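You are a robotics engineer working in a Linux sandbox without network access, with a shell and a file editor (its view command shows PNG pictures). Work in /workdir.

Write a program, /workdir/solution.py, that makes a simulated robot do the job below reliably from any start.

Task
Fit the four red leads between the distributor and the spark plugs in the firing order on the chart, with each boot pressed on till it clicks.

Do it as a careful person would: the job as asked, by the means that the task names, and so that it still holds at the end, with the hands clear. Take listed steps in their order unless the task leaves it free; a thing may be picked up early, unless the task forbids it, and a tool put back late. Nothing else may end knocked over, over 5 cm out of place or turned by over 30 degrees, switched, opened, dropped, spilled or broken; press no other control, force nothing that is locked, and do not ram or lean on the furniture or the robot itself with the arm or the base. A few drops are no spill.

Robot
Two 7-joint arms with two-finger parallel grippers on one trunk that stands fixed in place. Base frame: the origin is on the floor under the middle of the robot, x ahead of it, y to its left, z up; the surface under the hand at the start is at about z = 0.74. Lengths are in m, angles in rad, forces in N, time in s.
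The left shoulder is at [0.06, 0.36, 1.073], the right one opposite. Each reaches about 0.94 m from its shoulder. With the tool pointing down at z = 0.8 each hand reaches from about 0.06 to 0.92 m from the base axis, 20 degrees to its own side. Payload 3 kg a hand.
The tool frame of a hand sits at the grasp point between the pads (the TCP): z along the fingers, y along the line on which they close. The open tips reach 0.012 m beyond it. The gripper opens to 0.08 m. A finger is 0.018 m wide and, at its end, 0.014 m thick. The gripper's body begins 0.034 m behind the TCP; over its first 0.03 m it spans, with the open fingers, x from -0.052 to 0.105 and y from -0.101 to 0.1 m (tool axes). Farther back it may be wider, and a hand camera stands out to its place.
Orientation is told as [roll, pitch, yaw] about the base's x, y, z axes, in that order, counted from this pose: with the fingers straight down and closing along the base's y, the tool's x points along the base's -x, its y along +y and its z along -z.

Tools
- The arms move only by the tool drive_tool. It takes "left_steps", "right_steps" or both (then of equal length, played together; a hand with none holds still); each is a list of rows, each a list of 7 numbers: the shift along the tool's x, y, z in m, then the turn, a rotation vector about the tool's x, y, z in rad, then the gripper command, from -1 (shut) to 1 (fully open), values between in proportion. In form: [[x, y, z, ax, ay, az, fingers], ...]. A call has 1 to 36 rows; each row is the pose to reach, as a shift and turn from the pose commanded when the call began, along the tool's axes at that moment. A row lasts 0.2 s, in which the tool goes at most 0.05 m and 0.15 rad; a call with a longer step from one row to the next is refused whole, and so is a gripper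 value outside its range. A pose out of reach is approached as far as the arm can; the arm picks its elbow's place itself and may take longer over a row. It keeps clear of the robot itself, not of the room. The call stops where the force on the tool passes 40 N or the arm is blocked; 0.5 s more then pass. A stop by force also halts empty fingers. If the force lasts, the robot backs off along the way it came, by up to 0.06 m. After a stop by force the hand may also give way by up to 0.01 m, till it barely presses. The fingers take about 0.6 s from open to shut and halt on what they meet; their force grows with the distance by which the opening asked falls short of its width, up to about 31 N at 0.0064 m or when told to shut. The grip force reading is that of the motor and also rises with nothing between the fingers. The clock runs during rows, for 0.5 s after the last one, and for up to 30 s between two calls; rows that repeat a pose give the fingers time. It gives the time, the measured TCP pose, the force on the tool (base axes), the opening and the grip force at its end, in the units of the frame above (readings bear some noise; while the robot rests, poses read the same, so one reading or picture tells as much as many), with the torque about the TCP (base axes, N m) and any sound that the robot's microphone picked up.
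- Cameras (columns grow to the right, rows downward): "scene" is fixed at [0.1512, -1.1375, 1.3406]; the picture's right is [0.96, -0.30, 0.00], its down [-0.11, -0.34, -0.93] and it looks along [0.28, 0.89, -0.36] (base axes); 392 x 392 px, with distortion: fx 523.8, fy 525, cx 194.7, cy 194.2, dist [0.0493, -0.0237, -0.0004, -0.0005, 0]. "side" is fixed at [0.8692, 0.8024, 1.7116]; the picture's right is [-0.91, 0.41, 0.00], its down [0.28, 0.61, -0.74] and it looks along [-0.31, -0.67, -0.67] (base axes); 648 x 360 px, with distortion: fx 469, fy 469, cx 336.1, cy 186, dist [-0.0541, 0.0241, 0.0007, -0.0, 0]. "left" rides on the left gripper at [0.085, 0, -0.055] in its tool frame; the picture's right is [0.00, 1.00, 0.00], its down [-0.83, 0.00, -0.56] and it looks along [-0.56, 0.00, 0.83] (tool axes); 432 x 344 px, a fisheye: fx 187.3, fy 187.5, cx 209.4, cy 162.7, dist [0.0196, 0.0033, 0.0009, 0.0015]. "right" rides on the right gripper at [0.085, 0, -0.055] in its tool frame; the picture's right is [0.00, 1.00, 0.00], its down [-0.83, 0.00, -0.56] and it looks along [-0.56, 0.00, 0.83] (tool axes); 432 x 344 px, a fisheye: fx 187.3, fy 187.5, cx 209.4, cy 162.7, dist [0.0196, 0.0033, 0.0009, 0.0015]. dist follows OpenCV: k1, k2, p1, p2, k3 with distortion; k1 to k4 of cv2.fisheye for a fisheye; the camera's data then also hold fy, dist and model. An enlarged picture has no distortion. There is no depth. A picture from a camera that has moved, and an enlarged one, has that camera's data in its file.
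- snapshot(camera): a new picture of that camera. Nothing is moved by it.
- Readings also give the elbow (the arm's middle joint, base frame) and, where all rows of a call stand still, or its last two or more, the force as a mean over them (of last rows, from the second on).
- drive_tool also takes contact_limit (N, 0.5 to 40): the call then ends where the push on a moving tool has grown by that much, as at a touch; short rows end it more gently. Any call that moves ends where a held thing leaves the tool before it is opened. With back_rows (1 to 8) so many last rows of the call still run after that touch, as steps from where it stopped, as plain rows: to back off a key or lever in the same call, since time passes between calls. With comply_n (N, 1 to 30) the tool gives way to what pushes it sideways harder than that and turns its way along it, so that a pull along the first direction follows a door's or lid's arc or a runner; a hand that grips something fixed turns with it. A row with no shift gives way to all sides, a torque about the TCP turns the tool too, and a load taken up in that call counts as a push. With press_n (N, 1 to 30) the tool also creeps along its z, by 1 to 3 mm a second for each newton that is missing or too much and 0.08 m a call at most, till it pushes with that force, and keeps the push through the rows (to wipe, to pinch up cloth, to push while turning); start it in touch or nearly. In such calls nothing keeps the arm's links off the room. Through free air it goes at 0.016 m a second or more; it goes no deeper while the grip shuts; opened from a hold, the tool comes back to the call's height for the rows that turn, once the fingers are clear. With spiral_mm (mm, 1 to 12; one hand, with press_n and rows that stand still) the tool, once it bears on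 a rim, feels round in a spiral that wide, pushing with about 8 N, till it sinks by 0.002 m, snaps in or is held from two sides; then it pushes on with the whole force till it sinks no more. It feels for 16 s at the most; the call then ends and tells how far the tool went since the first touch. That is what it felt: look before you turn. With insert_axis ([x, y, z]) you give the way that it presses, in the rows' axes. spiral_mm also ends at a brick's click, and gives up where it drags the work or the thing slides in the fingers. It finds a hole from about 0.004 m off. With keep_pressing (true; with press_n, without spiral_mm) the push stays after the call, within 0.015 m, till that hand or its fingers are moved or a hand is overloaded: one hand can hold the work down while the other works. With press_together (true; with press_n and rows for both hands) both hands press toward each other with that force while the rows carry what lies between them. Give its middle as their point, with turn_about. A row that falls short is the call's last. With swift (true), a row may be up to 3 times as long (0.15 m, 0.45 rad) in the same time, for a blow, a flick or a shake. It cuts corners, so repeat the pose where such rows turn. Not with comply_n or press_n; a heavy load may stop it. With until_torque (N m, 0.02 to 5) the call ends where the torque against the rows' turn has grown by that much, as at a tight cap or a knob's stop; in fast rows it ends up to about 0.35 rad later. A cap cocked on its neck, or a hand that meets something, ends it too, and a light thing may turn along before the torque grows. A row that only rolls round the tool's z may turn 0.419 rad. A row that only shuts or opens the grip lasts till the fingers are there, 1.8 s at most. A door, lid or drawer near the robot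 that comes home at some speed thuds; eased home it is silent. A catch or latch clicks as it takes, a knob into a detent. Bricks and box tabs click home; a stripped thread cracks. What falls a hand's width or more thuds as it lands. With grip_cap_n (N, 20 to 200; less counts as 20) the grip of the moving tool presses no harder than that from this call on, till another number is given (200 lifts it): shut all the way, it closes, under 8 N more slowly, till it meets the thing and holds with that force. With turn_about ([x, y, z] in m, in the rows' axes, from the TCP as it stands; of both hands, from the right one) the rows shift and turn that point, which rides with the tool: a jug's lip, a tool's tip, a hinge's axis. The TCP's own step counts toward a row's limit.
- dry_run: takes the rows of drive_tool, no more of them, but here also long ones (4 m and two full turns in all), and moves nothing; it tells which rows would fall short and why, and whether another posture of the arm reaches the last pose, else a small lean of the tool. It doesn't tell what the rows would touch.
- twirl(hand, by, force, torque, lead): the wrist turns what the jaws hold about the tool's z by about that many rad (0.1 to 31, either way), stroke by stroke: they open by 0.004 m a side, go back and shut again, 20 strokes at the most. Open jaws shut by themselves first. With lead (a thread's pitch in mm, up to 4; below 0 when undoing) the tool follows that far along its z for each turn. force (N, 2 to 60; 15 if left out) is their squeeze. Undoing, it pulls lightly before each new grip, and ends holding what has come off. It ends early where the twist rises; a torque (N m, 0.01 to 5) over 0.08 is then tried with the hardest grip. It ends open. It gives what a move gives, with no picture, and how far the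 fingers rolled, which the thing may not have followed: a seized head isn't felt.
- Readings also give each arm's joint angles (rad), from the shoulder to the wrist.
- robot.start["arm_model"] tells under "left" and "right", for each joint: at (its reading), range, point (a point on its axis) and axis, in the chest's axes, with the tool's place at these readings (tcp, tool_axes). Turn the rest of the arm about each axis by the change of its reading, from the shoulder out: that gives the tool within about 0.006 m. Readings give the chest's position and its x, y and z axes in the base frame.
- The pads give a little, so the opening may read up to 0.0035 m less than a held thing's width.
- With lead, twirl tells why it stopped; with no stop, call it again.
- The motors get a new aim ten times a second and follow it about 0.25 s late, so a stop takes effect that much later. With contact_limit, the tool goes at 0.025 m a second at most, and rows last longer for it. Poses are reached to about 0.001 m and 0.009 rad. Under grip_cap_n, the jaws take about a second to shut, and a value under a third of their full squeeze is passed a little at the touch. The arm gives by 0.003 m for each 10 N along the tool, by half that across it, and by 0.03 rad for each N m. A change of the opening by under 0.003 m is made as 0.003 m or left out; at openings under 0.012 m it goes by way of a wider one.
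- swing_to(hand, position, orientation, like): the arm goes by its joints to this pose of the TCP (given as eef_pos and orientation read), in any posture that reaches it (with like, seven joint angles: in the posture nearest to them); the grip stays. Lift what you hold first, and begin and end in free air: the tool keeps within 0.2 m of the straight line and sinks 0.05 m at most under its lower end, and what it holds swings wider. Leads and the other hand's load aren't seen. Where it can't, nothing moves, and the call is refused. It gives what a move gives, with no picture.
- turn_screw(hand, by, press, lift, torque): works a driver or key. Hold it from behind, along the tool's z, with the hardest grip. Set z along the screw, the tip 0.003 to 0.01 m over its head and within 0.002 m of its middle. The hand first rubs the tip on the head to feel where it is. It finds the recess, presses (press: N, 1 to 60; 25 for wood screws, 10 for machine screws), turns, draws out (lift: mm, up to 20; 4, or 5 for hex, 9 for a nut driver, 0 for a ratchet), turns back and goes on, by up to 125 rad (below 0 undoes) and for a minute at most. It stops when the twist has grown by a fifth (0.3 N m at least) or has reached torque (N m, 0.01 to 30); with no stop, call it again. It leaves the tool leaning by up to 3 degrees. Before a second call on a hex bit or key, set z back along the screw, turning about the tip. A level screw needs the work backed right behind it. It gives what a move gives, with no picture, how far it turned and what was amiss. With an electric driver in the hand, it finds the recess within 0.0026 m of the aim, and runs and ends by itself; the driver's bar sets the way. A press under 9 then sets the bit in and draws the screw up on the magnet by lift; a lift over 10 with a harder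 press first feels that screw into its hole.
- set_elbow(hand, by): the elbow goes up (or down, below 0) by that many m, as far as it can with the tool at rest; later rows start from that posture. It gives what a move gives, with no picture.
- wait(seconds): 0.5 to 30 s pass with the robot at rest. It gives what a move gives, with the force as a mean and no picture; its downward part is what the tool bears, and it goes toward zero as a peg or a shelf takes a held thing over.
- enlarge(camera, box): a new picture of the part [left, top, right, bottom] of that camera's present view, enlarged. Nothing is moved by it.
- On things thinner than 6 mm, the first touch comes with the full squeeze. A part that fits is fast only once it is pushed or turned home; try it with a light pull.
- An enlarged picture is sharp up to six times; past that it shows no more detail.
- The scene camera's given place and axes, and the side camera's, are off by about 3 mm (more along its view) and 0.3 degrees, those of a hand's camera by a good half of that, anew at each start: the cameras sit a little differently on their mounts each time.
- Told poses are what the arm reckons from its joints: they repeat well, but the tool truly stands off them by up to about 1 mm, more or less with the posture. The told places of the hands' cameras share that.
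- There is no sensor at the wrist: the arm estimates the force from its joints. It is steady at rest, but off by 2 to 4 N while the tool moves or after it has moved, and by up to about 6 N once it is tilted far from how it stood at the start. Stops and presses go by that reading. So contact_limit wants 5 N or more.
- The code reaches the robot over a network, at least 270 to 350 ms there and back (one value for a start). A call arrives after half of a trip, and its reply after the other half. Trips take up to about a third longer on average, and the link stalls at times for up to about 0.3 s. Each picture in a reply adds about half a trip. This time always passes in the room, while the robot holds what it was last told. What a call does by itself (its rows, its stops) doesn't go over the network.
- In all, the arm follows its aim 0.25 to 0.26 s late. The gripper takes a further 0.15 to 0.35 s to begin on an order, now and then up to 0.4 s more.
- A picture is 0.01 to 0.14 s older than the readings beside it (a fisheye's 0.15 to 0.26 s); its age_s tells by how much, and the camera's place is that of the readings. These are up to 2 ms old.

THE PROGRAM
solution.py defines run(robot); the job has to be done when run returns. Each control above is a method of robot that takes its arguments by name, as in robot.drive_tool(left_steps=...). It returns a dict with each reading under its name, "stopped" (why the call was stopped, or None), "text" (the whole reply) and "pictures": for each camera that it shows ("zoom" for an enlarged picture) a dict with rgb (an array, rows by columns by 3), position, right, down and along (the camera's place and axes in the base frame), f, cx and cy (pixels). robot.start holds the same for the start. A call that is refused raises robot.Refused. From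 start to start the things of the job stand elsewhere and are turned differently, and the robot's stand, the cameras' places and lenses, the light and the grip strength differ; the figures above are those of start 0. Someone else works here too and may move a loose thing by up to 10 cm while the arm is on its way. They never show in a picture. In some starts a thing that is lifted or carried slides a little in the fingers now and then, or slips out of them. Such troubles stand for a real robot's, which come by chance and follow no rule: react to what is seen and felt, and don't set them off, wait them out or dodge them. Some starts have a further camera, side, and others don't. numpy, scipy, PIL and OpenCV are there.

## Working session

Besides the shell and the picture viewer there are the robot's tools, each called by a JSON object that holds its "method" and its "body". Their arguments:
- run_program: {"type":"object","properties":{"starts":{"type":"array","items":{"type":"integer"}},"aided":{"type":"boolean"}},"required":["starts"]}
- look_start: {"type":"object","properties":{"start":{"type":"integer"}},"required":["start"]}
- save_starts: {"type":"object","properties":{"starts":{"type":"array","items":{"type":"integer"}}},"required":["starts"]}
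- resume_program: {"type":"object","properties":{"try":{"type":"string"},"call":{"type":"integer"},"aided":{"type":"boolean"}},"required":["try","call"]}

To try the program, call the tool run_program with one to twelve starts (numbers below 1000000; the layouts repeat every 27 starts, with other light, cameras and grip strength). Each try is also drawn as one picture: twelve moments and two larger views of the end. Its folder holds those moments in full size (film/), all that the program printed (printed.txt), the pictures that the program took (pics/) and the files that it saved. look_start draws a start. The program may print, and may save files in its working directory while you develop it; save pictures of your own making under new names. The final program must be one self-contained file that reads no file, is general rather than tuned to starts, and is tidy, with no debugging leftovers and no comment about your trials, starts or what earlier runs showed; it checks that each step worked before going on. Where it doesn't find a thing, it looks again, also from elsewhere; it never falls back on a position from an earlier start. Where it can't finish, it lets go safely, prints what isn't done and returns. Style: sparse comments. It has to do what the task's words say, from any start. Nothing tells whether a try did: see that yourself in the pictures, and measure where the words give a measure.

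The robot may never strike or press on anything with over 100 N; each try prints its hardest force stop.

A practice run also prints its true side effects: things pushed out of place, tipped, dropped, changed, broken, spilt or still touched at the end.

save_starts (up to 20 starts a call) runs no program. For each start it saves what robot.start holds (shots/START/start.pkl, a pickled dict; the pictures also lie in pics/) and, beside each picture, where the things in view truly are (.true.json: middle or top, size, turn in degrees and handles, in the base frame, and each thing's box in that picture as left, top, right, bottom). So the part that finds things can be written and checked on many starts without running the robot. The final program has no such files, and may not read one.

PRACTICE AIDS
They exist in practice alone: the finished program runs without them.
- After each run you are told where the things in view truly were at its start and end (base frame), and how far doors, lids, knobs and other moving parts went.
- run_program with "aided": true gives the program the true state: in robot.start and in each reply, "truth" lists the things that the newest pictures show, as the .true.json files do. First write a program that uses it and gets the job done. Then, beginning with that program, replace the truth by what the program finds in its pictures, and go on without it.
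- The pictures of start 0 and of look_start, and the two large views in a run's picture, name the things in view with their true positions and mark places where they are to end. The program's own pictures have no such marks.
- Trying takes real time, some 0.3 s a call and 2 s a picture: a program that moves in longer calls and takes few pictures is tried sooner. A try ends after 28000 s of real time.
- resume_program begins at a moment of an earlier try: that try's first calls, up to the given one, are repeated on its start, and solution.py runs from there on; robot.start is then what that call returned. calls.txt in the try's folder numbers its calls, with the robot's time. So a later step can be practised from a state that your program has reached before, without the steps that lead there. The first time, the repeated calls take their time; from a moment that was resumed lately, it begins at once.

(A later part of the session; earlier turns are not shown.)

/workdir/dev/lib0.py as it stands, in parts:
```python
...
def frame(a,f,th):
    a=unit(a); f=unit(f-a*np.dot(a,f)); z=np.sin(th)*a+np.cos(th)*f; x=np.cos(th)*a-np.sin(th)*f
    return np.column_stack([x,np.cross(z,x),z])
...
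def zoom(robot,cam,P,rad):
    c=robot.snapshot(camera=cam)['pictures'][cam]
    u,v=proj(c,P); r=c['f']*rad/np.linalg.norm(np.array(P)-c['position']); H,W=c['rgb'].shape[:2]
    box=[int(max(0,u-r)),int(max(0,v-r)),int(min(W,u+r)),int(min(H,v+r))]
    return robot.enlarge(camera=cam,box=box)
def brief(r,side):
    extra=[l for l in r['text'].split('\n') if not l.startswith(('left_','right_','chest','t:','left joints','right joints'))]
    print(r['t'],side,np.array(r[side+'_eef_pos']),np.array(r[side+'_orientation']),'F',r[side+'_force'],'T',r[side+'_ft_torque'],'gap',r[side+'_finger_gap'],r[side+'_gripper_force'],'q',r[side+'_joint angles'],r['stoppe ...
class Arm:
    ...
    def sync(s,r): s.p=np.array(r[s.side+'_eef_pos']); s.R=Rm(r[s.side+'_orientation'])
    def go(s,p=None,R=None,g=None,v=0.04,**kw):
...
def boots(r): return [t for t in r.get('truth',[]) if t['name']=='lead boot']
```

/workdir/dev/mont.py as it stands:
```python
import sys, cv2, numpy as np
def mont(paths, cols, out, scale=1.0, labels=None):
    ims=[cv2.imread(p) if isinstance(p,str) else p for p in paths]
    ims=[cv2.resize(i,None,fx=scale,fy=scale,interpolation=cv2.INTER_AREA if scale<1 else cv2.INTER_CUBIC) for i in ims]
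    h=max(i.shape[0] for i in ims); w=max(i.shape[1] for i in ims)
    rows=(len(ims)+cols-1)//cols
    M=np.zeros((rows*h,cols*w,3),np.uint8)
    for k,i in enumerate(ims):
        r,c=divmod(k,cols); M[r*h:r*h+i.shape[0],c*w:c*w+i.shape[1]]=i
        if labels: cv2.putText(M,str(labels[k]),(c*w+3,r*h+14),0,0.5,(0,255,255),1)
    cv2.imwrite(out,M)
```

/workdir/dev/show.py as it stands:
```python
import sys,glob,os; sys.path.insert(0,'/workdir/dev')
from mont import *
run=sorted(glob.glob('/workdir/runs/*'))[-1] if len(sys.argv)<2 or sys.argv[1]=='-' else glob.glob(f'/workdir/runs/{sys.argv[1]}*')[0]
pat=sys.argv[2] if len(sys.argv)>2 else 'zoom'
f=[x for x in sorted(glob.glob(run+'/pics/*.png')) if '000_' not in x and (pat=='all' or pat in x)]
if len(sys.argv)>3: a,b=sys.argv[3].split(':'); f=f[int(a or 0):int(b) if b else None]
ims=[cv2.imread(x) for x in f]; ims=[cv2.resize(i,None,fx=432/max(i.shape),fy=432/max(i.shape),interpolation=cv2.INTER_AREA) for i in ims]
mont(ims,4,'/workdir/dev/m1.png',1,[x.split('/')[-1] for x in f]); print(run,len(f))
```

```bash
cd /workdir; python3 dev/show.py; cat $(ls -d runs/* | tail -1)/printed.txt | cut -c1-260 | sed 's/ q \[[^]]*\]//'
```

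```text
/workdir/runs/007_start0 11
3.5 right [ 0.4299 -0.2697  0.8999] [0.002 0.001 1.452] F [-0.4, -1.0, -0.8] T [0.14, -0.23, -0.05] gap 0.0399 0.0 None []
5.2 right [ 0.4313 -0.2754  0.7821] [0.004 0.001 1.452] F [-0.6, 0.4, 0.9] T [-0.11, -0.04, -0.15] gap 0.0399 0.2 None []
7.0 right [ 0.4314 -0.2751  0.7523] [0.002 0.001 1.452] F [1.2, -0.5, 2.5] T [0.11, -0.02, 0.13] gap 0.0399 0.1 None []
8.6 right [ 0.4314 -0.2751  0.7523] [0.002 0.002 1.45 ] F [1.2, -0.4, 1.4] T [0.1, -0.01, 0.11] gap 0.0171 30.9 None []
9.9 right [ 0.4315 -0.2752  0.7549] [0.002 0.002 1.452] F [1.1, -0.4, 0.3] T [0.08, 0.13, 0.03] gap 0.0171 30.7 None []
11.7 right [ 0.4168 -0.3947  0.7552] [0.002 0.002 1.451] F [0.4, -0.7, -0.7] T [0.1, 0.03, -0.06] gap 0.0171 31.0 None []
12.9 right [ 0.4166 -0.3945  0.7525] [0.001 0.002 1.452] F [0.1, -1.4, 0.6] T [0.14, 0.01, -0.05] gap 0.0171 31.2 None []
14.6 right [ 0.4167 -0.3945  0.7526] [0.001 0.002 1.452] F [0.0, -1.4, 0.6] T [0.14, 0.0, -0.05] gap 0.0403 0.0 None []
16.0 right [ 0.4173 -0.3943  0.8023] [0.002 0.002 1.45 ] F [0.5, -0.9, -0.8] T [0.08, -0.06, -0.08] gap 0.0403 0.1 None []
   boot [0.417, -0.391, 0.749] 90 [0.74, 0.758] rel [-0.0002  0.0031 -0.053 ]
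19.9 right [ 0.4207 -0.3636  0.7875] [-0.002  0.662  1.448] F [2.2, -1.9, -1.3] T [0.06, -0.03, -0.19] gap 0.0403 0.0 None []
21.7 right [ 0.4171 -0.3885  0.7559] [-0.002  0.66   1.449] F [2.7, 1.0, -0.9] T [-0.11, 0.06, -0.23] gap 0.0403 0.1 None []
23.5 right [ 0.4171 -0.3885  0.756 ] [-0.002  0.66   1.449] F [2.5, 0.9, -0.8] T [-0.11, 0.07, -0.23] gap 0.0175 31.3 None []
   boot [0.417, -0.39, 0.749] 90 [0.74, 0.758] rel [-0.0004 -0.002  -0.0065]
28.1 right [ 0.417  -0.3882  1.0058] [0.    0.663 1.449] F [1.0, -1.3, -2.5] T [-0.08, -0.01, -0.11] gap 0.0175 30.5 None []
31.9 right [ 0.5499 -0.1496  1.0006] [-0.001 -0.908  2.096] F [0.0, 0.8, 1.2] T [-0.08, -0.41, 0.14] gap 0.0175 31.2 None []
   boot [0.546, -0.143, 0.998] 1 [0.974, 1.023] rel [-0.004  0.007 -0.002]
36.1 left [0.3998 0.1001 0.9496] [ 0.005 -0.599 -0.998] F [-2.3, -0.9, 1.7] T [0.18, -0.08, -0.07] gap 0.0802 0.1 None []
37.8 right [ 0.5573 -0.143   0.8882] [ 0.    -0.906  2.094] F [1.8, 1.3, 0.9] T [-0.11, -0.19, 0.35] gap 0.0175 31.1 None []
39.5 right [ 0.5573 -0.1425  0.8583] [ 0.    -0.906  2.094] F [0.7, 0.1, 1.2] T [-0.06, -0.23, 0.21] gap 0.0175 31.2 None []
   boot [0.553, -0.136, 0.856] 1 [0.832, 0.88] rel [-0.0045  0.007  -0.002 ]
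43.8 right [ 0.5568 -0.1425  0.8562] [ 0.002 -0.906  2.094] F [-0.3, 0.6, 1.3] T [-0.12, -0.18, 0.17] gap 0.0175 31.4 None []
   boot [0.553, -0.136, 0.854] 1 [0.83, 0.878] rel [-0.0038  0.0065 -0.0022]
45.6 right [ 0.5569 -0.1425  0.8561] [ 0.005 -0.911  2.093] F [-4.4, 0.4, 7.6] T [-0.07, -0.11, 0.15] gap 0.0175 31.0 None []
   boot [0.553, -0.136, 0.854] 1 [0.83, 0.878] rel [-0.0039  0.0065 -0.0021]
47.4 right [ 0.5567 -0.1425  0.8558] [ 0.007 -0.914  2.092] F [-6.4, 0.2, 12.9] T [-0.04, -0.01, 0.17] gap 0.0175 30.7 None []
   boot [0.553, -0.136, 0.854] 1 [0.829, 0.878] rel [-0.0037  0.0065 -0.0018]
49.1 right [ 0.5566 -0.1425  0.8516] [ 0.005 -0.911  2.093] F [-4.4, 0.3, 6.6] T [-0.03, -0.17, 0.04] gap 0.0175 30.9 None []
   boot [0.553, -0.136, 0.849] 1 [0.825, 0.874] rel [-0.0036  0.0065 -0.0026]
50.9 right [ 0.5565 -0.1425  0.8514] [ 0.006 -0.915  2.093] F [-5.7, -0.1, 11.1] T [-0.01, -0.09, 0.05] gap 0.0175 30.8 None []
   boot [0.553, -0.136, 0.849] 1 [0.825, 0.873] rel [-0.0035  0.0065 -0.0024]
52.7 right [ 0.5563 -0.1425  0.8511] [ 0.007 -0.92   2.093] F [-8.6, 1.6, 16.4] T [0.07, 0.01, 0.08] gap 0.0175 31.0 None []
   boot [0.552, -0.136, 0.849] 1 [0.825, 0.873] rel [-0.0043  0.0065 -0.0021]
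54.4 right [ 0.5562 -0.1426  0.8502] [ 0.01  -0.92   2.091] F [-10.4, -0.4, 19.2] T [0.02, 0.09, 0.12] gap 0.0175 31.2 None []
   boot [0.552, -0.136, 0.848] 2 [0.824, 0.873] rel [-0.0042  0.0066 -0.0022]
56.2 right [ 0.5571 -0.1442  0.8482] [ 0.01  -0.916  2.091] F [-8.4, -3.4, 19.4] T [0.11, 0.1, 0.15] gap 0.0175 30.8 None []
   boot [0.553, -0.138, 0.847] 8 [0.821, 0.872] rel [-0.0041  0.0062 -0.0012]
58.0 right [ 0.5559 -0.1437  0.8437] [ 0.009 -0.913  2.091] F [-6.6, -1.6, 11.8] T [0.08, -0.04, 0.33] gap 0.0175 31.8 None []
   boot [0.552, -0.137, 0.842] 8 [0.817, 0.868] rel [-0.0039  0.0067 -0.0017]
59.9 right [ 0.556  -0.1436  0.8432] [ 0.01  -0.915  2.093] F [-9.8, -2.2, 16.0] T [0.03, 0.04, 0.38] gap 0.0175 31.9 None []
   boot [0.552, -0.137, 0.842] 9 [0.816, 0.867] rel [-0.004   0.0066 -0.0012]
61.6 right [ 0.5558 -0.1438  0.8426] [ 0.01  -0.913  2.094] F [-11.0, -2.4, 19.7] T [-0.05, 0.0, 0.43] gap 0.0175 31.0 None []
   boot [0.552, -0.137, 0.841] 8 [0.816, 0.866] rel [-0.0038  0.0068 -0.0016]
63.4 right [ 0.5557 -0.1435  0.8418] [ 0.009 -0.913  2.096] F [-12.7, -2.7, 24.6] T [-0.06, 0.02, 0.47] gap 0.0175 30.8 None []
   boot [0.552, -0.137, 0.841] 8 [0.815, 0.866] rel [-0.0037  0.0065 -0.0008]
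65.2 right [ 0.5555 -0.1432  0.841 ] [ 0.005 -0.915  2.1  ] F [-12.1, -1.3, 26.8] T [-0.02, 0.01, 0.44] gap 0.0175 30.6 None []
   boot [0.552, -0.137, 0.84] 7 [0.815, 0.865] rel [-0.0035  0.0062 -0.001 ]
66.9 right [ 0.5554 -0.1431  0.8405] [ 0.007 -0.918  2.1  ] F [-15.6, -1.8, 30.9] T [0.02, 0.09, 0.45] gap 0.0175 30.7 None []
   boot [0.551, -0.136, 0.839] 6 [0.814, 0.864] rel [-0.0044  0.0071 -0.0015]
68.7 right [ 0.5553 -0.1436  0.8353] [ 0.007 -0.909  2.096] F [-17.2, 0.6, 30.1] T [-1.96, -1.04, 0.02] gap 0.0175 30.6 None []
   boot [0.551, -0.136, 0.838] 4 [0.814, 0.863] rel [-0.0043  0.0076  0.0027]
70.7 right [ 0.5558 -0.1444  0.8329] [ 0.    -0.885  2.098] F [0.3, 0.9, 1.5] T [-0.1, -0.13, 0.27] gap 0.0175 30.5 stopped in row 2 (right hand): the force on the tool passed its limit at 50 N (the readings
   boot [0.551, -0.136, 0.838] 3 [0.814, 0.863] rel [-0.0048  0.0084  0.0051]
74.7 right [ 0.5558 -0.1444  0.8331] [ 0.012 -0.885  2.089] F [-0.2, 0.5, 3.0] T [0.08, -0.27, 0.15] gap 0.0323 0.0 None ['stops so far: 1, the hardest at 50 N']
76.4 right [ 0.5878 -0.198   0.8828] [ 0.005 -0.89   2.097] F [0.8, 0.6, 1.5] T [0.0, -0.16, 0.15] gap 0.0323 0.0 None ['stops so far: 1, the hardest at 50 N']
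   boot [0.551, -0.136, 0.838] 3 [0.814, 0.863] rel [-0.0025  0.      0.012 ]
[{'name': 'lead boot', 'centre': [0.454, 0.192, 0.749], 'size': [0.018, 0.018, 0.048], 'yaw': -8.0, 'tilt': 90, 'foot_top_z': [0.74, 0.758]}, {'name': 'lead boot', 'centre': [0.421, -0.15, 0.749], 'size': [0.018, 0.018, 0.048], 'yaw': -105.0, 'tilt': 90, 'foot
```

View /workdir/dev/m1.png

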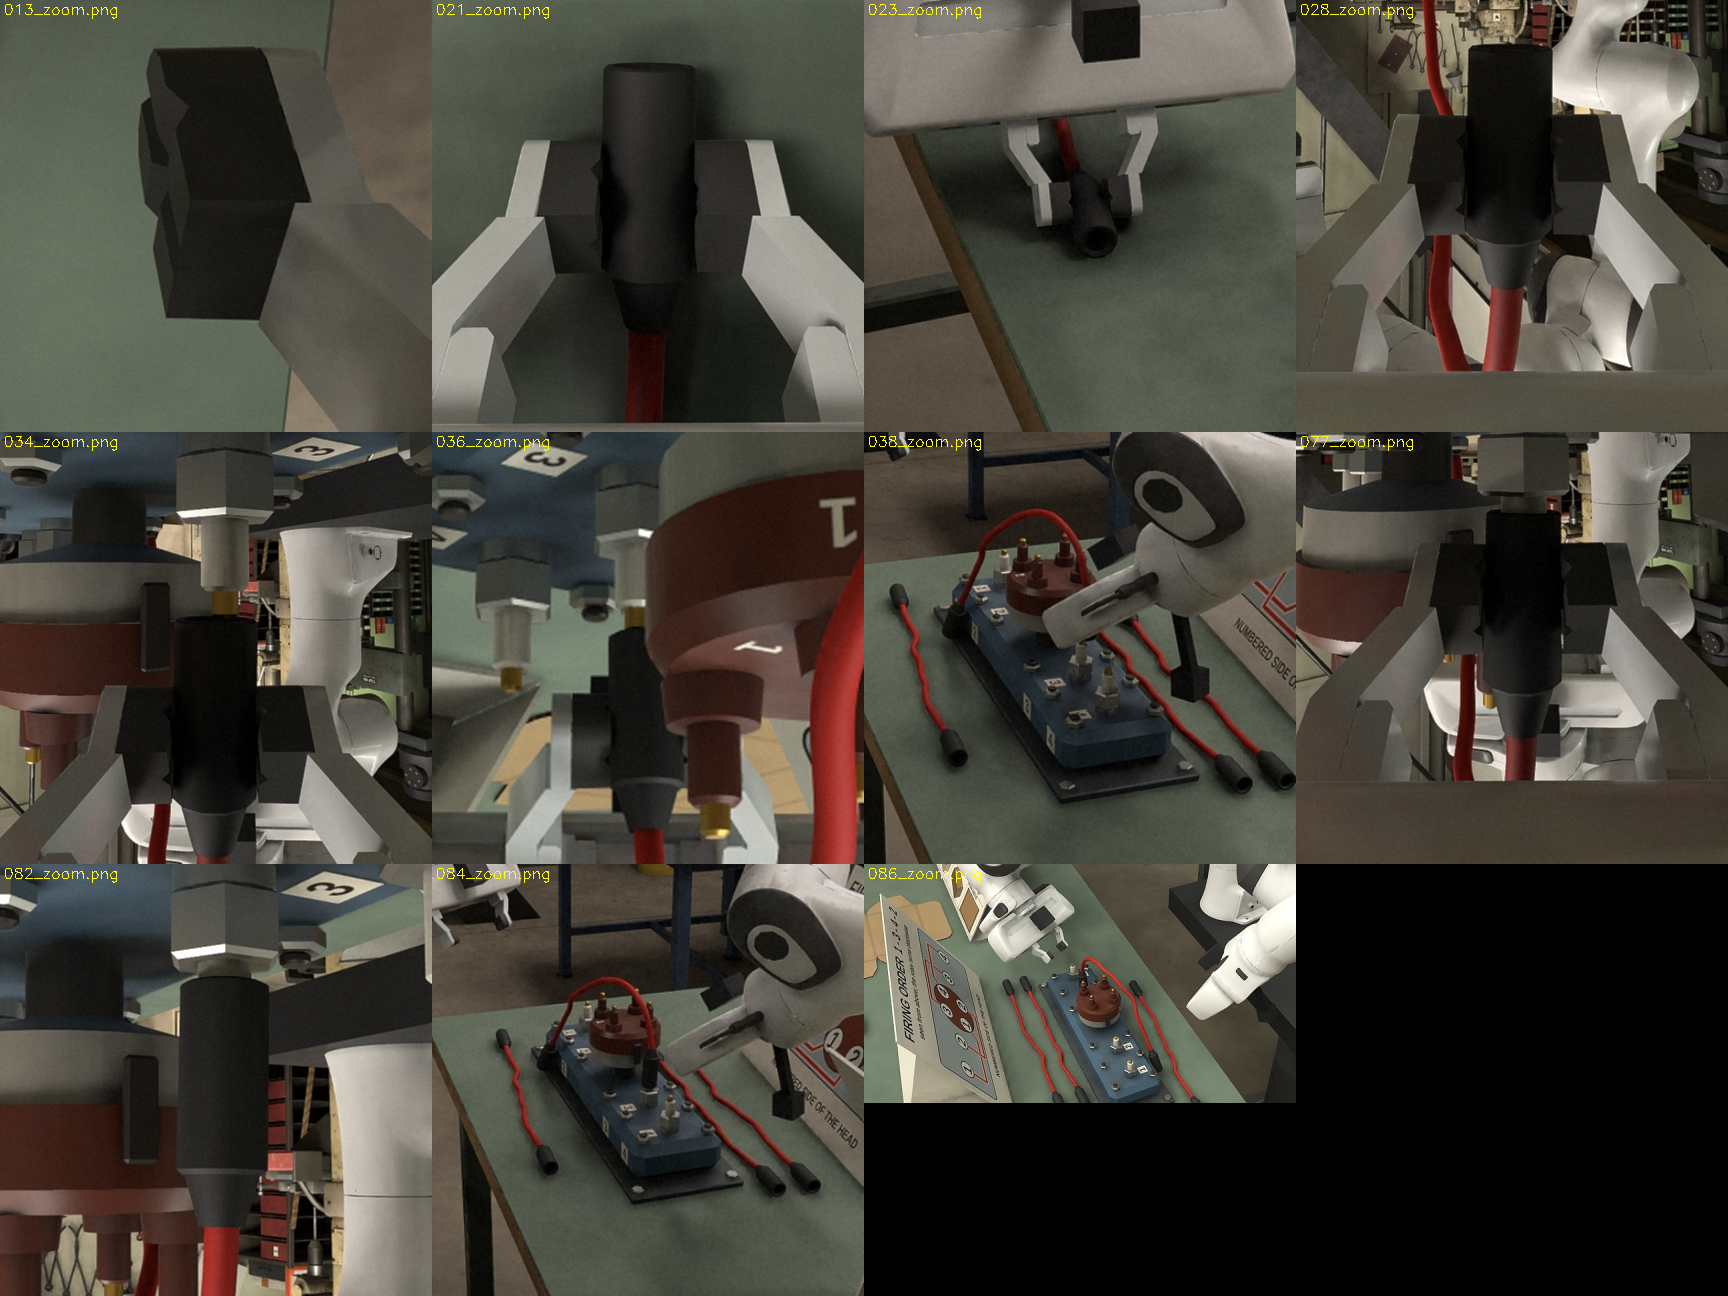

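```bash
cd /workdir; sed -n 20,32p runs/007_start0/calls.txt; cat > dev/e5.py <<'E'
def held(r,p):
    b=boots(r); 
    if b:
        t=min(b,key=lambda t:np.linalg.norm(np.array(t['centre'])-p)); print('   boot',t['centre'],t['tilt'],t['foot_top_z'], 'rel',np.array(t['centre'])-p); return np.array(t['centre'])
def run(robot):
    L=Arm(robot,'left'); R=Arm(robot,'right'); R.g=-1
    off=R.R.T@np.array([-0.0041,0.0068,-0.002])
    Ri=frame(DOWN,np.array([-1,1,0]),np.radians(38)); off=Ri@off
    T=np.array([0.550,-0.136,0.830])
    R.go(T+[0,0,0.06]-off,Ri)
    R.go(T+[0,0,0.028]-off,v=0.01)
    r=zoom(robot,'right',T+[0,0,0.01],0.04); held(r,R.p)
    for k in range(18):
        r=R.go(R.p+[0,0,-0.002]); 
        r2=robot.snapshot(camera='right'); held(r2,np.array(r['right_eef_pos']))
        if r['stopped'] or r['right_force'][2]>30: break
    r=zoom(robot,'right',T+[0,0,0.01],0.04)
    R.go(g=-0.2)
    R.go(R.p-0.08*R.R[:,2])
    r=zoom(robot,'right',T+[0,0,0.01],0.04); held(r,T)
    zoom(robot,'scene',T,0.25)
E
cat dev/lib0.py dev/e5.py > solution.py
```

```text
20 28.1 s drive_tool
21 31.9 s drive_tool
22 32.3 s snapshot
23 32.8 s enlarge
24 36.1 s drive_tool
25 37.8 s drive_tool
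26 39.5 s drive_tool
27 39.8 s snapshot
28 40.4 s enlarge
29 40.9 s snapshot
30 41.4 s enlarge
31 41.9 s snapshot
32 42.4 s enlarge
```

{"method": "resume_program", "body": {"try": "007_start0", "call": 24, "aided": true}}

```text
start 0: the program ran to its end; ended at 79 s after 46 calls; force stops 0; side effects: none; picture: runs/008_start0/film.png
truly, at the start (base frame, m): red plug lead middle [0.435, 0.021, 0.744]; lead boot middle [0.454, 0.192, 0.749], turned -8.0 degrees; lead boot middle [0.421, -0.15, 0.749], turned -105.0 degrees; red plug lead middle [0.454, -0.1, 0.744]; lead boot middle [0.473, 0.071, 0.749], turned 24.0 degrees; lead boot middle [0.432, -0.271, 0.749], turned 149.0 degrees; red plug lead middle [0.641, -0.094, 0.744]; lead boot middle [0.641, 0.078, 0.749], turned -5.0 degrees; lead boot middle [0.641, -0.266, 0.749], turned -8.0 degrees; red plug lead middle [0.683, -0.099, 0.744]; lead boot middle [0.685, 0.073, 0.749], turned -6.0 degrees; lead boot middle [0.68, -0.271, 0.749], turned -176.0 degrees; firing order chart middle [0.846, -0.145, 0.873], turned -95.0 degrees
truly, at the end (base frame, m): red plug lead middle [0.435, 0.021, 0.744]; lead boot middle [0.454, 0.192, 0.749], turned 10.0 degrees; lead boot middle [0.421, -0.15, 0.749], turned 113.0 degrees; red plug lead middle [0.499, -0.046, 0.877]; lead boot middle [0.447, 0.048, 0.771], turned -75.0 degrees; lead boot middle [0.55, -0.135, 0.834], turned -45.0 degrees; red plug lead middle [0.641, -0.094, 0.744]; lead boot middle [0.641, 0.078, 0.749], turned -5.0 degrees; lead boot middle [0.641, -0.266, 0.749], turned -8.0 degrees; red plug lead middle [0.683, -0.099, 0.744]; lead boot middle [0.685, 0.073, 0.749], turned -6.0 degrees; lead boot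 middle [0.68, -0.271, 0.749], turned -176.0 degrees; firing order chart middle [0.846, -0.145, 0.873], turned -95.0 degrees; brown mailer right lid wing middle [0.872, -0.492, 0.741], turned to 0.0 degrees (shut 90.0, open 0.0)
truly, parts that move: brown mailer tuck flap turns from 90 (shut) to 0 (open) degrees: -0 at the start, -0 to -0 on the way, -0 at the end; brown mailer right lid wing turns from 90 (shut) to 0 (open) degrees: 0 at the start, 0 to 0 on the way, 0 at the end
0.0055  0.0056 -0.0018]
58.1 right [ 0.5555 -0.1404  0.8422] [-0.004 -0.916  2.358] F [-1.0, 4.6, 10.9] T [-0.02, -0.22, 0.27] gap 0.0175 31.6 q [0.564, 0.693, -0.435, 1.815, 0.946, 1.522, -2.709] None []
   boot [0.55, -0.135, 0.84] 1 [0.816, 0.864] rel [-0.0055  0.0054 -0.0022]
60.0 right [ 0.5555 -0.1404  0.8417] [-0.004 -0.916  2.358] F [-2.2, 3.3, 13.8] T [0.08, -0.17, 0.2] gap 0.0175 30.8 q [0.562, 0.695, -0.433, 1.813, 0.946, 1.522, -2.709] None []
   boot [0.55, -0.135, 0.84] 1 [0.815, 0.864] rel [-0.0055  0.0054 -0.0017]
61.8 right [ 0.5553 -0.1402  0.8411] [-0.003 -0.918  2.36 ] F [-3.2, 3.2, 17.6] T [0.02, -0.13, 0.22] gap 0.0175 30.8 q [0.56, 0.696, -0.433, 1.812, 0.946, 1.524, -2.71] None []
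   boot [0.55, -0.135, 0.839] 1 [0.815, 0.863] rel [-0.0053  0.0052 -0.0021]
63.6 right [ 0.5555 -0.1407  0.8402] [-0.004 -0.92   2.36 ] F [-3.8, 3.1, 20.8] T [0.03, 0.0, 0.28] gap 0.0175 30.9 q [0.559, 0.698, -0.431, 1.81, 0.948, 1.524, -2.71] None []
   boot [0.55, -0.135, 0.838] 1 [0.814, 0.862] rel [-0.0055  0.0057 -0.0022]
65.5 right [ 0.5555 -0.1402  0.8382] [-0.005 -0.92   2.36 ] F [-3.8, 2.6, 18.7] T [0.01, 0.03, 0.13] gap 0.0175 31.0 q [0.557, 0.702, -0.429, 1.81, 0.948, 1.522, -2.712] None []
   boot [0.55, -0.135, 0.836] 1 [0.812, 0.86] rel [-0.0055  0.0052 -0.0022]
67.3 right [ 0.5555 -0.1403  0.8361] [-0.005 -0.92   2.36 ] F [-4.6, 2.1, 20.2] T [0.09, 0.0, 0.18] gap 0.0175 30.6 q [0.557, 0.707, -0.428, 1.808, 0.949, 1.52, -2.716] None ['heard: snap']
   boot [0.55, -0.135, 0.834] 1 [0.81, 0.858] rel [-0.0055  0.0053 -0.0021]
69.0 right [ 0.5555 -0.1403  0.8361] [-0.005 -0.918  2.361] F [-6.2, 1.6, 24.8] T [0.06, -0.03, 0.16] gap 0.0175 31.2 q [0.557, 0.707, -0.428, 1.808, 0.949, 1.518, -2.716] None []
   boot [0.55, -0.135, 0.834] 1 [0.81, 0.858] rel [-0.0055  0.0053 -0.0021]
70.8 right [ 0.5555 -0.1403  0.8361] [-0.007 -0.918  2.363] F [-8.1, 0.9, 30.3] T [0.04, -0.02, 0.18] gap 0.0175 31.0 q [0.555, 0.707, -0.426, 1.808, 0.949, 1.518, -2.716] None []
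   boot [0.55, -0.135, 0.834] 1 [0.81, 0.858] rel [-0.0055  0.0053 -0.0021]
74.8 right [ 0.5554 -0.1403  0.836 ] [-0.007 -0.918  2.363] F [1.6, 0.0, 2.2] T [0.01, -0.19, 0.14] gap 0.0323 0.1 q [0.553, 0.702, -0.422, 1.812, 0.946, 1.515, -2.716] None []
76.3 right [ 0.6008 -0.1866  0.8751] [ 0.    -0.906  2.358] F [1.2, 0.7, 0.9] T [0.04, -0.17, 0.16] gap 0.0323 0.1 q [0.456, 0.724, -0.445, 1.655, 0.874, 1.642, -2.679] None []
   boot [0.55, -0.135, 0.834] 1 [0.81, 0.858] rel [0.    0.001 0.004]
```

```bash
cd /workdir; python3 dev/show.py; cat $(ls -d runs/* | tail -1)/printed.txt | cut -c1-300 | sed 's/ q \[[^]]*\]//'
```

```text
/workdir/runs/008_start0 4
37.8 right [ 0.5554 -0.1418  0.8921] [-0.004 -0.911  2.356] F [1.8, 1.7, 0.9] T [-0.14, -0.23, 0.35] gap 0.0175 31.1 None []
39.7 right [ 0.5558 -0.1419  0.8601] [-0.004 -0.911  2.355] F [1.3, 0.1, 0.5] T [-0.04, -0.16, 0.12] gap 0.0175 31.3 None []
   boot [0.551, -0.137, 0.858] 1 [0.834, 0.882] rel [-0.0047  0.0045 -0.002 ]
42.1 right [ 0.5557 -0.1419  0.858 ] [-0.004 -0.911  2.355] F [1.8, 0.1, 0.9] T [-0.07, -0.18, 0.19] gap 0.0175 30.5 None []
   boot [0.551, -0.137, 0.856] 1 [0.832, 0.88] rel [-0.0047  0.0049 -0.002 ]
43.9 right [ 0.5557 -0.1418  0.8559] [-0.004 -0.911  2.355] F [1.1, -0.3, 0.9] T [-0.12, -0.15, 0.18] gap 0.0175 30.6 None []
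   boot [0.551, -0.136, 0.854] 1 [0.83, 0.878] rel [-0.0047  0.0058 -0.0019]
45.7 right [ 0.5557 -0.1416  0.8539] [-0.004 -0.911  2.355] F [1.1, -0.9, 0.6] T [-0.03, -0.11, 0.09] gap 0.0175 31.4 None []
   boot [0.551, -0.136, 0.852] 1 [0.827, 0.876] rel [-0.0047  0.0056 -0.0019]
47.5 right [ 0.5558 -0.1417  0.8522] [-0.004 -0.911  2.355] F [1.2, -0.2, 2.0] T [-0.06, -0.21, 0.09] gap 0.0175 30.8 None []
   boot [0.551, -0.136, 0.85] 1 [0.826, 0.874] rel [-0.0048  0.0057 -0.0022]
49.2 right [ 0.5558 -0.1412  0.8504] [-0.004 -0.913  2.355] F [-0.2, 0.3, 3.9] T [-0.04, -0.26, 0.02] gap 0.0175 30.8 None []
   boot [0.55, -0.136, 0.848] 1 [0.824, 0.872] rel [-0.0058  0.0052 -0.0024]
51.0 right [ 0.5557 -0.141   0.8501] [-0.005 -0.914  2.356] F [-1.2, 0.3, 7.8] T [0.01, -0.2, 0.03] gap 0.0175 31.3 None []
   boot [0.55, -0.136, 0.848] 1 [0.824, 0.872] rel [-0.0057  0.005  -0.0021]
52.8 right [ 0.5554 -0.1408  0.8496] [-0.007 -0.92   2.36 ] F [-3.9, 2.3, 13.7] T [0.06, -0.12, 0.06] gap 0.0175 30.9 None []
   boot [0.55, -0.136, 0.848] 1 [0.823, 0.872] rel [-0.0054  0.0048 -0.0016]
54.6 right [ 0.5555 -0.1404  0.8451] [-0.002 -0.915  2.356] F [0.5, 6.1, 4.2] T [-0.02, -0.15, 0.33] gap 0.0175 31.0 None []
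   boot [0.55, -0.135, 0.843] 1 [0.819, 0.867] rel [-0.0055  0.0054 -0.0021]
56.3 right [ 0.5555 -0.1406  0.8438] [-0.003 -0.915  2.358] F [-0.8, 4.5, 8.9] T [0.12, -0.16, 0.24] gap 0.0175 31.1 None []
   boot [0.55, -0.135, 0.842] 1 [0.818, 0.866] rel [-0.0055  0.0056 -0.0018]
58.1 right [ 0.5555 -0.1404  0.8422] [-0.004 -0.916  2.358] F [-1.0, 4.6, 10.9] T [-0.02, -0.22, 0.27] gap 0.0175 31.6 None []
   boot [0.55, -0.135, 0.84] 1 [0.816, 0.864] rel [-0.0055  0.0054 -0.0022]
60.0 right [ 0.5555 -0.1404  0.8417] [-0.004 -0.916  2.358] F [-2.2, 3.3, 13.8] T [0.08, -0.17, 0.2] gap 0.0175 30.8 None []
   boot [0.55, -0.135, 0.84] 1 [0.815, 0.864] rel [-0.0055  0.0054 -0.0017]
61.8 right [ 0.5553 -0.1402  0.8411] [-0.003 -0.918  2.36 ] F [-3.2, 3.2, 17.6] T [0.02, -0.13, 0.22] gap 0.0175 30.8 None []
   boot [0.55, -0.135, 0.839] 1 [0.815, 0.863] rel [-0.0053  0.0052 -0.0021]
63.6 right [ 0.5555 -0.1407  0.8402] [-0.004 -0.92   2.36 ] F [-3.8, 3.1, 20.8] T [0.03, 0.0, 0.28] gap 0.0175 30.9 None []
   boot [0.55, -0.135, 0.838] 1 [0.814, 0.862] rel [-0.0055  0.0057 -0.0022]
65.5 right [ 0.5555 -0.1402  0.8382] [-0.005 -0.92   2.36 ] F [-3.8, 2.6, 18.7] T [0.01, 0.03, 0.13] gap 0.0175 31.0 None []
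   boot [0.55, -0.135, 0.836] 1 [0.812, 0.86] rel [-0.0055  0.0052 -0.0022]
67.3 right [ 0.5555 -0.1403  0.8361] [-0.005 -0.92   2.36 ] F [-4.6, 2.1, 20.2] T [0.09, 0.0, 0.18] gap 0.0175 30.6 None ['heard: snap']
   boot [0.55, -0.135, 0.834] 1 [0.81, 0.858] rel [-0.0055  0.0053 -0.0021]
69.0 right [ 0.5555 -0.1403  0.8361] [-0.005 -0.918  2.361] F [-6.2, 1.6, 24.8] T [0.06, -0.03, 0.16] gap 0.0175 31.2 None []
   boot [0.55, -0.135, 0.834] 1 [0.81, 0.858] rel [-0.0055  0.0053 -0.0021]
70.8 right [ 0.5555 -0.1403  0.8361] [-0.007 -0.918  2.363] F [-8.1, 0.9, 30.3] T [0.04, -0.02, 0.18] gap 0.0175 31.0 None []
   boot [0.55, -0.135, 0.834] 1 [0.81, 0.858] rel [-0.0055  0.0053 -0.0021]
74.8 right [ 0.5554 -0.1403  0.836 ] [-0.007 -0.918  2.363] F [1.6, 0.0, 2.2] T [0.01, -0.19, 0.14] gap 0.0323 0.1 None []
76.3 right [ 0.6008 -0.1866  0.8751] [ 0.    -0.906  2.358] F [1.2, 0.7, 0.9] T [0.04, -0.17, 0.16] gap 0.0323 0.1 None []
   boot [0.55, -0.135, 0.834] 1 [0.81, 0.858] rel [0.    0.001 0.004]
```

View /workdir/dev/m1.png

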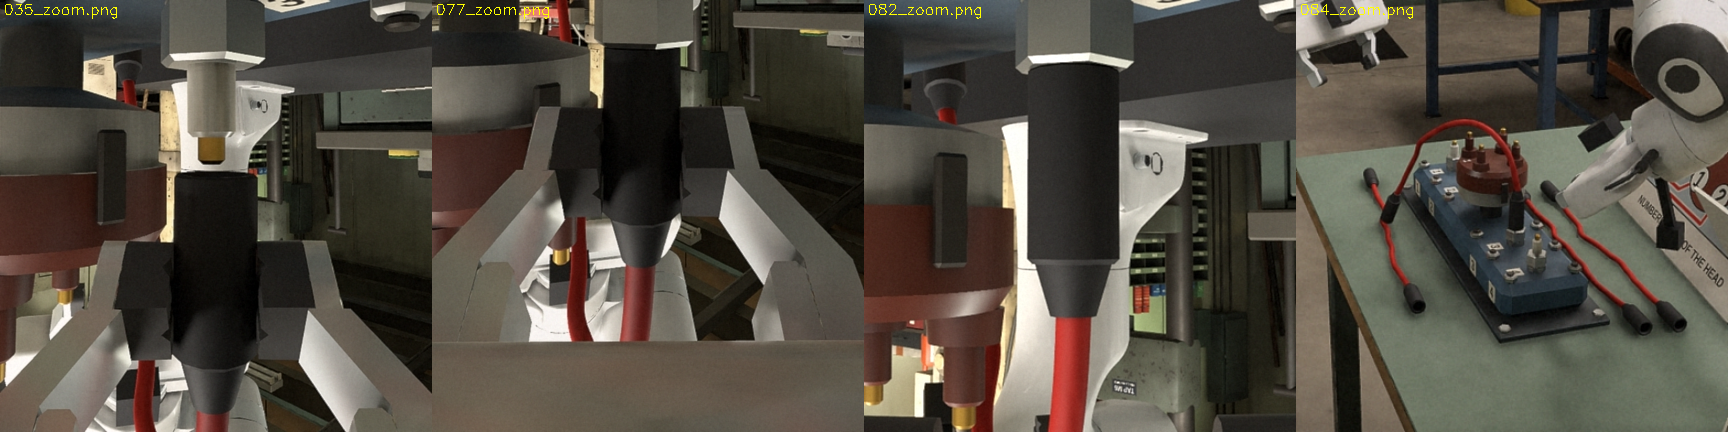

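```bash
cd /workdir; cat > dev/e6.py <<'E'
def free(robot,R):
    out=[]
    for k in range(3):
        r=robot.snapshot(camera='side' if k%2 else 'scene')
        for t in boots(r):
            c=np.array(t['centre']); d=c-R.p
            if c[2]>0.77 and np.linalg.norm(d)>0.05: out.append((round(r['t'],1),round(np.degrees(np.arctan2(d[1],d[0]))),round(np.hypot(*d[:2]),3),round(d[2],3),t['tilt']))
        robot.wait(seconds=1.0*k+0.5)
    print('   FREE',out)
def run(robot):
    L=Arm(robot,'left'); R=Arm(robot,'right'); R.g=-1
    L.go([0.45,0.4,1.1])
    R.go([0.45,-0.2,1.1]); free(robot,R)
    R1=R.R.copy()
    for ang in (60,30,0,-60,-120,180,120):
        d=np.array([np.cos(np.radians(ang)),np.sin(np.radians(ang)),0])
        print('flop to',ang)
        R.go(R=Rot.from_rotvec(np.cross([0,0,1],d)*0.5).as_matrix()@R1); free(robot,R)
        R.go(R=R1); free(robot,R)
E
cat dev/lib0.py dev/e6.py > solution.py
```

```text
(no output)
```

{"method": "resume_program", "body": {"try": "007_start0", "call": 24, "aided": true}}

```text
start 0: the program crashed; ended at 42 s after 3 calls; force stops 0; side effects: ht boot2b is still touched; picture: runs/009_start0/film.png
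truly, at the start (base frame, m): red plug lead middle [0.435, 0.021, 0.744]; lead boot middle [0.454, 0.192, 0.749], turned -8.0 degrees; lead boot middle [0.421, -0.15, 0.749], turned -105.0 degrees; red plug lead middle [0.454, -0.1, 0.744]; lead boot middle [0.473, 0.071, 0.749], turned 24.0 degrees; lead boot middle [0.432, -0.271, 0.749], turned 149.0 degrees; red plug lead middle [0.641, -0.094, 0.744]; lead boot middle [0.641, 0.078, 0.749], turned -5.0 degrees; lead boot middle [0.641, -0.266, 0.749], turned -8.0 degrees; red plug lead middle [0.683, -0.099, 0.744]; lead boot middle [0.685, 0.073, 0.749], turned -6.0 degrees; lead boot middle [0.68, -0.271, 0.749], turned -176.0 degrees; firing order chart middle [0.846, -0.145, 0.873], turned -95.0 degrees
truly, at the end (base frame, m): red plug lead middle [0.435, 0.021, 0.744]; lead boot middle [0.454, 0.192, 0.749], turned -8.0 degrees; lead boot middle [0.421, -0.15, 0.749], turned -105.0 degrees; red plug lead middle [0.406, -0.096, 1.127]; lead boot middle [0.364, 0.005, 1.014], turned -73.0 degrees; lead boot middle [0.446, -0.194, 1.098], turned -60.0 degrees; red plug lead middle [0.641, -0.094, 0.744]; lead boot middle [0.641, 0.078, 0.749], turned -5.0 degrees; lead boot middle [0.641, -0.266, 0.749], turned -8.0 degrees; red plug lead middle [0.683, -0.099, 0.744]; lead boot middle [0.685, 0.073, 0.749], turned -6.0 degrees; lead boot middle [0.68, -0.271, 0.749], turned -176.0 degrees
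39.0 left [0.4518 0.4001 1.0992] [ 0.002 -0.599 -1.   ] F [-2.7, -0.6, 0.1] T [0.07, -0.21, 0.04] gap 0.0802 0.1 q [0.258, -0.688, -0.522, 2.679, 0.304, 0.869, -1.37] None []
40.9 right [ 0.4497 -0.2008  1.1   ] [ 0.    -0.906  2.094] F [1.7, 0.7, 0.3] T [0.03, -0.08, 0.32] gap 0.0175 30.9 q [0.639, -0.22, -0.564, 2.302, 0.691, 1.496, -2.211] None []
Traceback (most recent call last):
  File "solution.py", line 54, in run
    R.go([0.45,-0.2,1.1]); free(robot,R)
                           ~~~~^^^^^^^^^
  File "solution.py", line 48, in free
    if c[2]>0.77 and np.linalg.norm(d)>0.05: out.append((round(r['t'],1),round(np.degrees(np.arctan2(d[1],d[0]))),round(np.hypot(*d[:2]),3),round(d[2],3),t['tilt']))
                                                               ~^^^^^
KeyError: 't'
```

```bash
cd /workdir; cat $(ls -d runs/* | tail -1)/printed.txt | cut -c1-300 | sed 's/ q \[[^]]*\]//; s/np.float64//g; s/ F \[.*gap//'
```

```text
39.0 left [0.4518 0.4001 1.0992] [ 0.002 -0.599 -1.   ] 0.0802 0.1 None []
40.9 right [ 0.4497 -0.2008  1.1   ] [ 0.    -0.906  2.094] 0.0175 30.9 None []
Traceback (most recent call last):
  File "solution.py", line 54, in run
    R.go([0.45,-0.2,1.1]); free(robot,R)
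                           ~~~~^^^^^^^^^
  File "solution.py", line 48, in free
    if c[2]>0.77 and np.linalg.norm(d)>0.05: out.append((round(r['t'],1),round(np.degrees(np.arctan2(d[1],d[0]))),round(np.hypot(*d[:2]),3),round(d[2],3),t['tilt']))
                                                               ~^^^^^
KeyError: 't'
```

```bash
cd /workdir; sed -i "s/round(r\['t'\],1),//" dev/e6.py; cat dev/lib0.py dev/e6.py > solution.py
```

```text
(no output)
```

{"method": "resume_program", "body": {"try": "007_start0", "call": 24, "aided": true}}

```text
start 0: the program ran to its end; ended at 199 s after 106 calls; force stops 0; side effects: ht boot2b is still touched; picture: runs/010_start0/film.png
truly, at the start (base frame, m): red plug lead middle [0.435, 0.021, 0.744]; lead boot middle [0.454, 0.192, 0.749], turned -8.0 degrees; lead boot middle [0.421, -0.15, 0.749], turned -105.0 degrees; red plug lead middle [0.454, -0.1, 0.744]; lead boot middle [0.473, 0.071, 0.749], turned 24.0 degrees; lead boot middle [0.432, -0.271, 0.749], turned 149.0 degrees; red plug lead middle [0.641, -0.094, 0.744]; lead boot middle [0.641, 0.078, 0.749], turned -5.0 degrees; lead boot middle [0.641, -0.266, 0.749], turned -8.0 degrees; red plug lead middle [0.683, -0.099, 0.744]; lead boot middle [0.685, 0.073, 0.749], turned -6.0 degrees; lead boot middle [0.68, -0.271, 0.749], turned -176.0 degrees; firing order chart middle [0.846, -0.145, 0.873], turned -95.0 degrees
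truly, at the end (base frame, m): red plug lead middle [0.435, 0.021, 0.744]; lead boot middle [0.454, 0.192, 0.749], turned -8.0 degrees; lead boot middle [0.421, -0.15, 0.749], turned -105.0 degrees; red plug lead middle [0.357, -0.145, 1.126]; lead boot middle [0.262, -0.101, 1.009], turned 14.0 degrees; lead boot middle [0.447, -0.194, 1.098], turned -60.0 degrees; red plug lead middle [0.641, -0.094, 0.744]; lead boot middle [0.641, 0.078, 0.749], turned -5.0 degrees; lead boot middle [0.641, -0.266, 0.749], turned -8.0 degrees; red plug lead middle [0.683, -0.099, 0.744]; lead boot middle [0.685, 0.073, 0.749], turned -6.0 degrees; lead boot middle [0.68, -0.271, 0.749], turned -176.0 degrees
loat64(0.221), np.float64(-0.094), 29), (-10, np.float64(0.219), np.float64(-0.095), 29)]
126.0 right [ 0.4495 -0.2005  1.1003] [-0.005 -0.906  2.099] F [0.9, 1.6, 1.9] T [-0.13, -0.13, 0.19] gap 0.0175 31.0 q [0.642, -0.222, -0.567, 2.304, 0.691, 1.494, -2.211] None []
   FREE [(46, np.float64(0.219), np.float64(-0.076), 31), (63, np.float64(0.216), np.float64(-0.087), 27), (63, np.float64(0.211), np.float64(-0.092), 25)]
flop to -120
136.8 right [ 0.4498 -0.2007  1.0999] [-0.864 -0.996  2.815] F [0.9, 0.0, 3.3] T [-0.21, -0.25, 0.19] gap 0.0175 30.9 q [0.703, -0.248, -0.726, 2.424, 0.974, 1.485, -2.7] None []
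   FREE [(66, np.float64(0.194), np.float64(-0.037), 32), (-160, np.float64(0.256), np.float64(-0.077), 40), (-128, np.float64(0.197), np.float64(-0.136), 19)]
147.4 right [ 0.45   -0.2002  1.0996] [ 0.003 -0.906  2.091] F [0.2, 0.7, 0.7] T [-0.01, -0.12, 0.05] gap 0.0175 31.5 q [0.675, -0.223, -0.597, 2.302, 0.686, 1.489, -2.203] None []
   FREE [(163, np.float64(0.211), np.float64(-0.088), 25), (153, np.float64(0.212), np.float64(-0.09), 24), (153, np.float64(0.212), np.float64(-0.091), 24)]
flop to 180
158.1 right [ 0.4495 -0.2003  1.0999] [-0.512 -0.576  2.452] F [-0.4, 0.3, 1.5] T [-0.05, -0.24, 0.04] gap 0.0175 31.1 q [0.644, -0.489, -0.478, 2.548, 0.627, 1.025, -2.424] None []
   FREE [(169, np.float64(0.219), np.float64(-0.141), 20), (173, np.float64(0.215), np.float64(-0.143), 19), (173, np.float64(0.215), np.float64(-0.143), 19)]
168.8 right [ 0.4497 -0.2001  1.0999] [-0.005 -0.906  2.098] F [1.3, -0.7, 2.0] T [-0.01, -0.19, 0.14] gap 0.0175 31.4 q [0.67, -0.227, -0.592, 2.306, 0.688, 1.487, -2.206] None []
   FREE [(158, np.float64(0.212), np.float64(-0.09), 24), (157, np.float64(0.212), np.float64(-0.09), 24), (157, np.float64(0.212), np.float64(-0.09), 24)]
flop to 120
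179.4 right [ 0.45   -0.2002  1.1003] [-0.001 -0.41   2.091] F [-0.2, 1.3, -1.2] T [-0.06, -0.17, 0.0] gap 0.0175 30.8 q [0.627, -0.37, -0.365, 2.374, 0.286, 1.225, -1.911] None []
   FREE [(130, np.float64(0.228), np.float64(-0.143), 21), (124, np.float64(0.222), np.float64(-0.149), 19), (124, np.float64(0.219), np.float64(-0.151), 18)]
190.1 right [ 0.4506 -0.2006  1.1003] [-0.004 -0.906  2.098] F [0.1, 0.2, 1.6] T [-0.09, -0.22, 0.09] gap 0.0175 30.6 q [0.663, -0.223, -0.586, 2.302, 0.688, 1.491, -2.208] None []
   FREE [(151, np.float64(0.212), np.float64(-0.091), 24), (152, np.float64(0.212), np.float64(-0.091), 24), (152, np.float64(0.212), np.float64(-0.091), 24)]
```

```bash
cd /workdir; cat $(ls -d runs/* | tail -1)/printed.txt | cut -c1-300 | sed 's/ q \[[^]]*\]//; s/np.float64//g; s/ F \[.*gap//'
```

```text
39.0 left [0.4518 0.4001 1.0992] [ 0.002 -0.599 -1.   ] 0.0802 0.1 None []
40.9 right [ 0.4497 -0.2008  1.1   ] [ 0.    -0.906  2.094] 0.0175 30.9 None []
   FREE [(116, (0.211), (-0.098), 22), (108, (0.216), (-0.093), 24), (108, (0.216), (-0.093), 24)]
flop to 60
51.6 right [ 0.4496 -0.2004  1.1003] [ 0.522 -0.577  1.733] 0.0175 30.8 None []
   FREE [(74, (0.227), (-0.14), 23), (68, (0.221), (-0.145), 21), (68, (0.218), (-0.148), 20)]
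62.1 right [ 0.4499 -0.2008  1.0998] [-0.004 -0.908  2.093] 0.0175 30.9 None []
   FREE [(102, (0.216), (-0.093), 24), (109, (0.216), (-0.093), 24), (109, (0.216), (-0.093), 24)]
flop to 30
72.8 right [ 0.4493 -0.2004  1.1   ] [ 0.728 -0.765  1.543] 0.0175 31.2 None []
   FREE [(48, (0.231), (-0.129), 27), (40, (0.222), (-0.136), 24), (41, (0.211), (-0.144), 20)]
83.5 right [ 0.4494 -0.2007  1.0996] [-0.004 -0.908  2.096] 0.0175 30.9 None []
   FREE [(80, (0.214), (-0.093), 24), (90, (0.216), (-0.093), 24), (90, (0.216), (-0.093), 24)]
flop to 0
94.1 right [ 0.4502 -0.2003  1.0999] [ 0.866 -0.996  1.372] 0.0175 30.7 None []
   FREE [(22, (0.224), (-0.125), 27), (10, (0.213), (-0.133), 24), (12, (0.208), (-0.138), 22)]
104.8 right [ 0.4499 -0.2005  1.1002] [ 0.004 -0.904  2.093] 0.0175 31.1 None []
   FREE [(59, (0.212), (-0.092), 25), (71, (0.213), (-0.092), 25), (71, (0.213), (-0.092), 25)]
flop to -60
115.4 right [ 0.4504 -0.2012  1.1   ] [-0.019 -1.408  2.112] 0.0175 31.1 None []
   FREE [(-14, (0.219), (-0.096), 28), (-10, (0.221), (-0.094), 29), (-10, (0.219), (-0.095), 29)]
126.0 right [ 0.4495 -0.2005  1.1003] [-0.005 -0.906  2.099] 0.0175 31.0 None []
   FREE [(46, (0.219), (-0.076), 31), (63, (0.216), (-0.087), 27), (63, (0.211), (-0.092), 25)]
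flop to -120
136.8 right [ 0.4498 -0.2007  1.0999] [-0.864 -0.996  2.815] 0.0175 30.9 None []
   FREE [(66, (0.194), (-0.037), 32), (-160, (0.256), (-0.077), 40), (-128, (0.197), (-0.136), 19)]
147.4 right [ 0.45   -0.2002  1.0996] [ 0.003 -0.906  2.091] 0.0175 31.5 None []
   FREE [(163, (0.211), (-0.088), 25), (153, (0.212), (-0.09), 24), (153, (0.212), (-0.091), 24)]
flop to 180
158.1 right [ 0.4495 -0.2003  1.0999] [-0.512 -0.576  2.452] 0.0175 31.1 None []
   FREE [(169, (0.219), (-0.141), 20), (173, (0.215), (-0.143), 19), (173, (0.215), (-0.143), 19)]
168.8 right [ 0.4497 -0.2001  1.0999] [-0.005 -0.906  2.098] 0.0175 31.4 None []
   FREE [(158, (0.212), (-0.09), 24), (157, (0.212), (-0.09), 24), (157, (0.212), (-0.09), 24)]
flop to 120
179.4 right [ 0.45   -0.2002  1.1003] [-0.001 -0.41   2.091] 0.0175 30.8 None []
   FREE [(130, (0.228), (-0.143), 21), (124, (0.222), (-0.149), 19), (124, (0.219), (-0.151), 18)]
190.1 right [ 0.4506 -0.2006  1.1003] [-0.004 -0.906  2.098] 0.0175 30.6 None []
   FREE [(151, (0.212), (-0.091), 24), (152, (0.212), (-0.091), 24), (152, (0.212), (-0.091), 24)]
```

```bash
cd /workdir; cat > dev/e7.py <<'E'
def held(robot,r):
    p=np.array(r['right_eef_pos']); b=boots(robot.snapshot(camera='right'))
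    t=min(b,key=lambda t:np.linalg.norm(np.array(t['centre'])-p)); print('   boot',t['centre'],t['tilt'],t['foot_top_z'], 'rel',np.array(t['centre'])-p)
def run(robot):
    L=Arm(robot,'left'); R=Arm(robot,'right'); R.g=-1
    Ri=frame(DOWN,np.array([-1,1,0]),np.radians(38)); ax=(Ri.T@DOWN).tolist()
    P=np.array([0.5555,-0.1404,0.856])
    R.go(P+[0,0,0.04],Ri)
    def rows(kw,n=3,d=0):
        try: r=robot.drive_tool(right_steps=[[*(np.array(ax)*d*(k+1)/n),0,0,0,-1] for k in range(n)],**kw)
        except robot.Refused as e: print('refused',kw,e); return
        print(kw,d); brief(r,'right'); R.sync(r); return r
    for o in ([0.002,0],[-0.0025,0.0025],[0.003,0.003]):
        for m in range(3):
            print('--- offset',o,'method',m)
            R.go(P+[*o,0.008],Ri); R.go(P+[*o,0.003],Ri)
            if m==0: r=rows(dict(press_n=12,spiral_mm=4,insert_axis=ax))
            if m==1: r=rows(dict(press_n=12,insert_axis=ax,comply_n=3),n=15)
            if m==2: r=rows(dict(comply_n=3),n=12,d=0.018)
            if r: held(robot,r)
            R.go(R.p+[0,0,0.022],v=0.01)
E
cat dev/lib0.py dev/e7.py > solution.py
```

```text
(no output)
```

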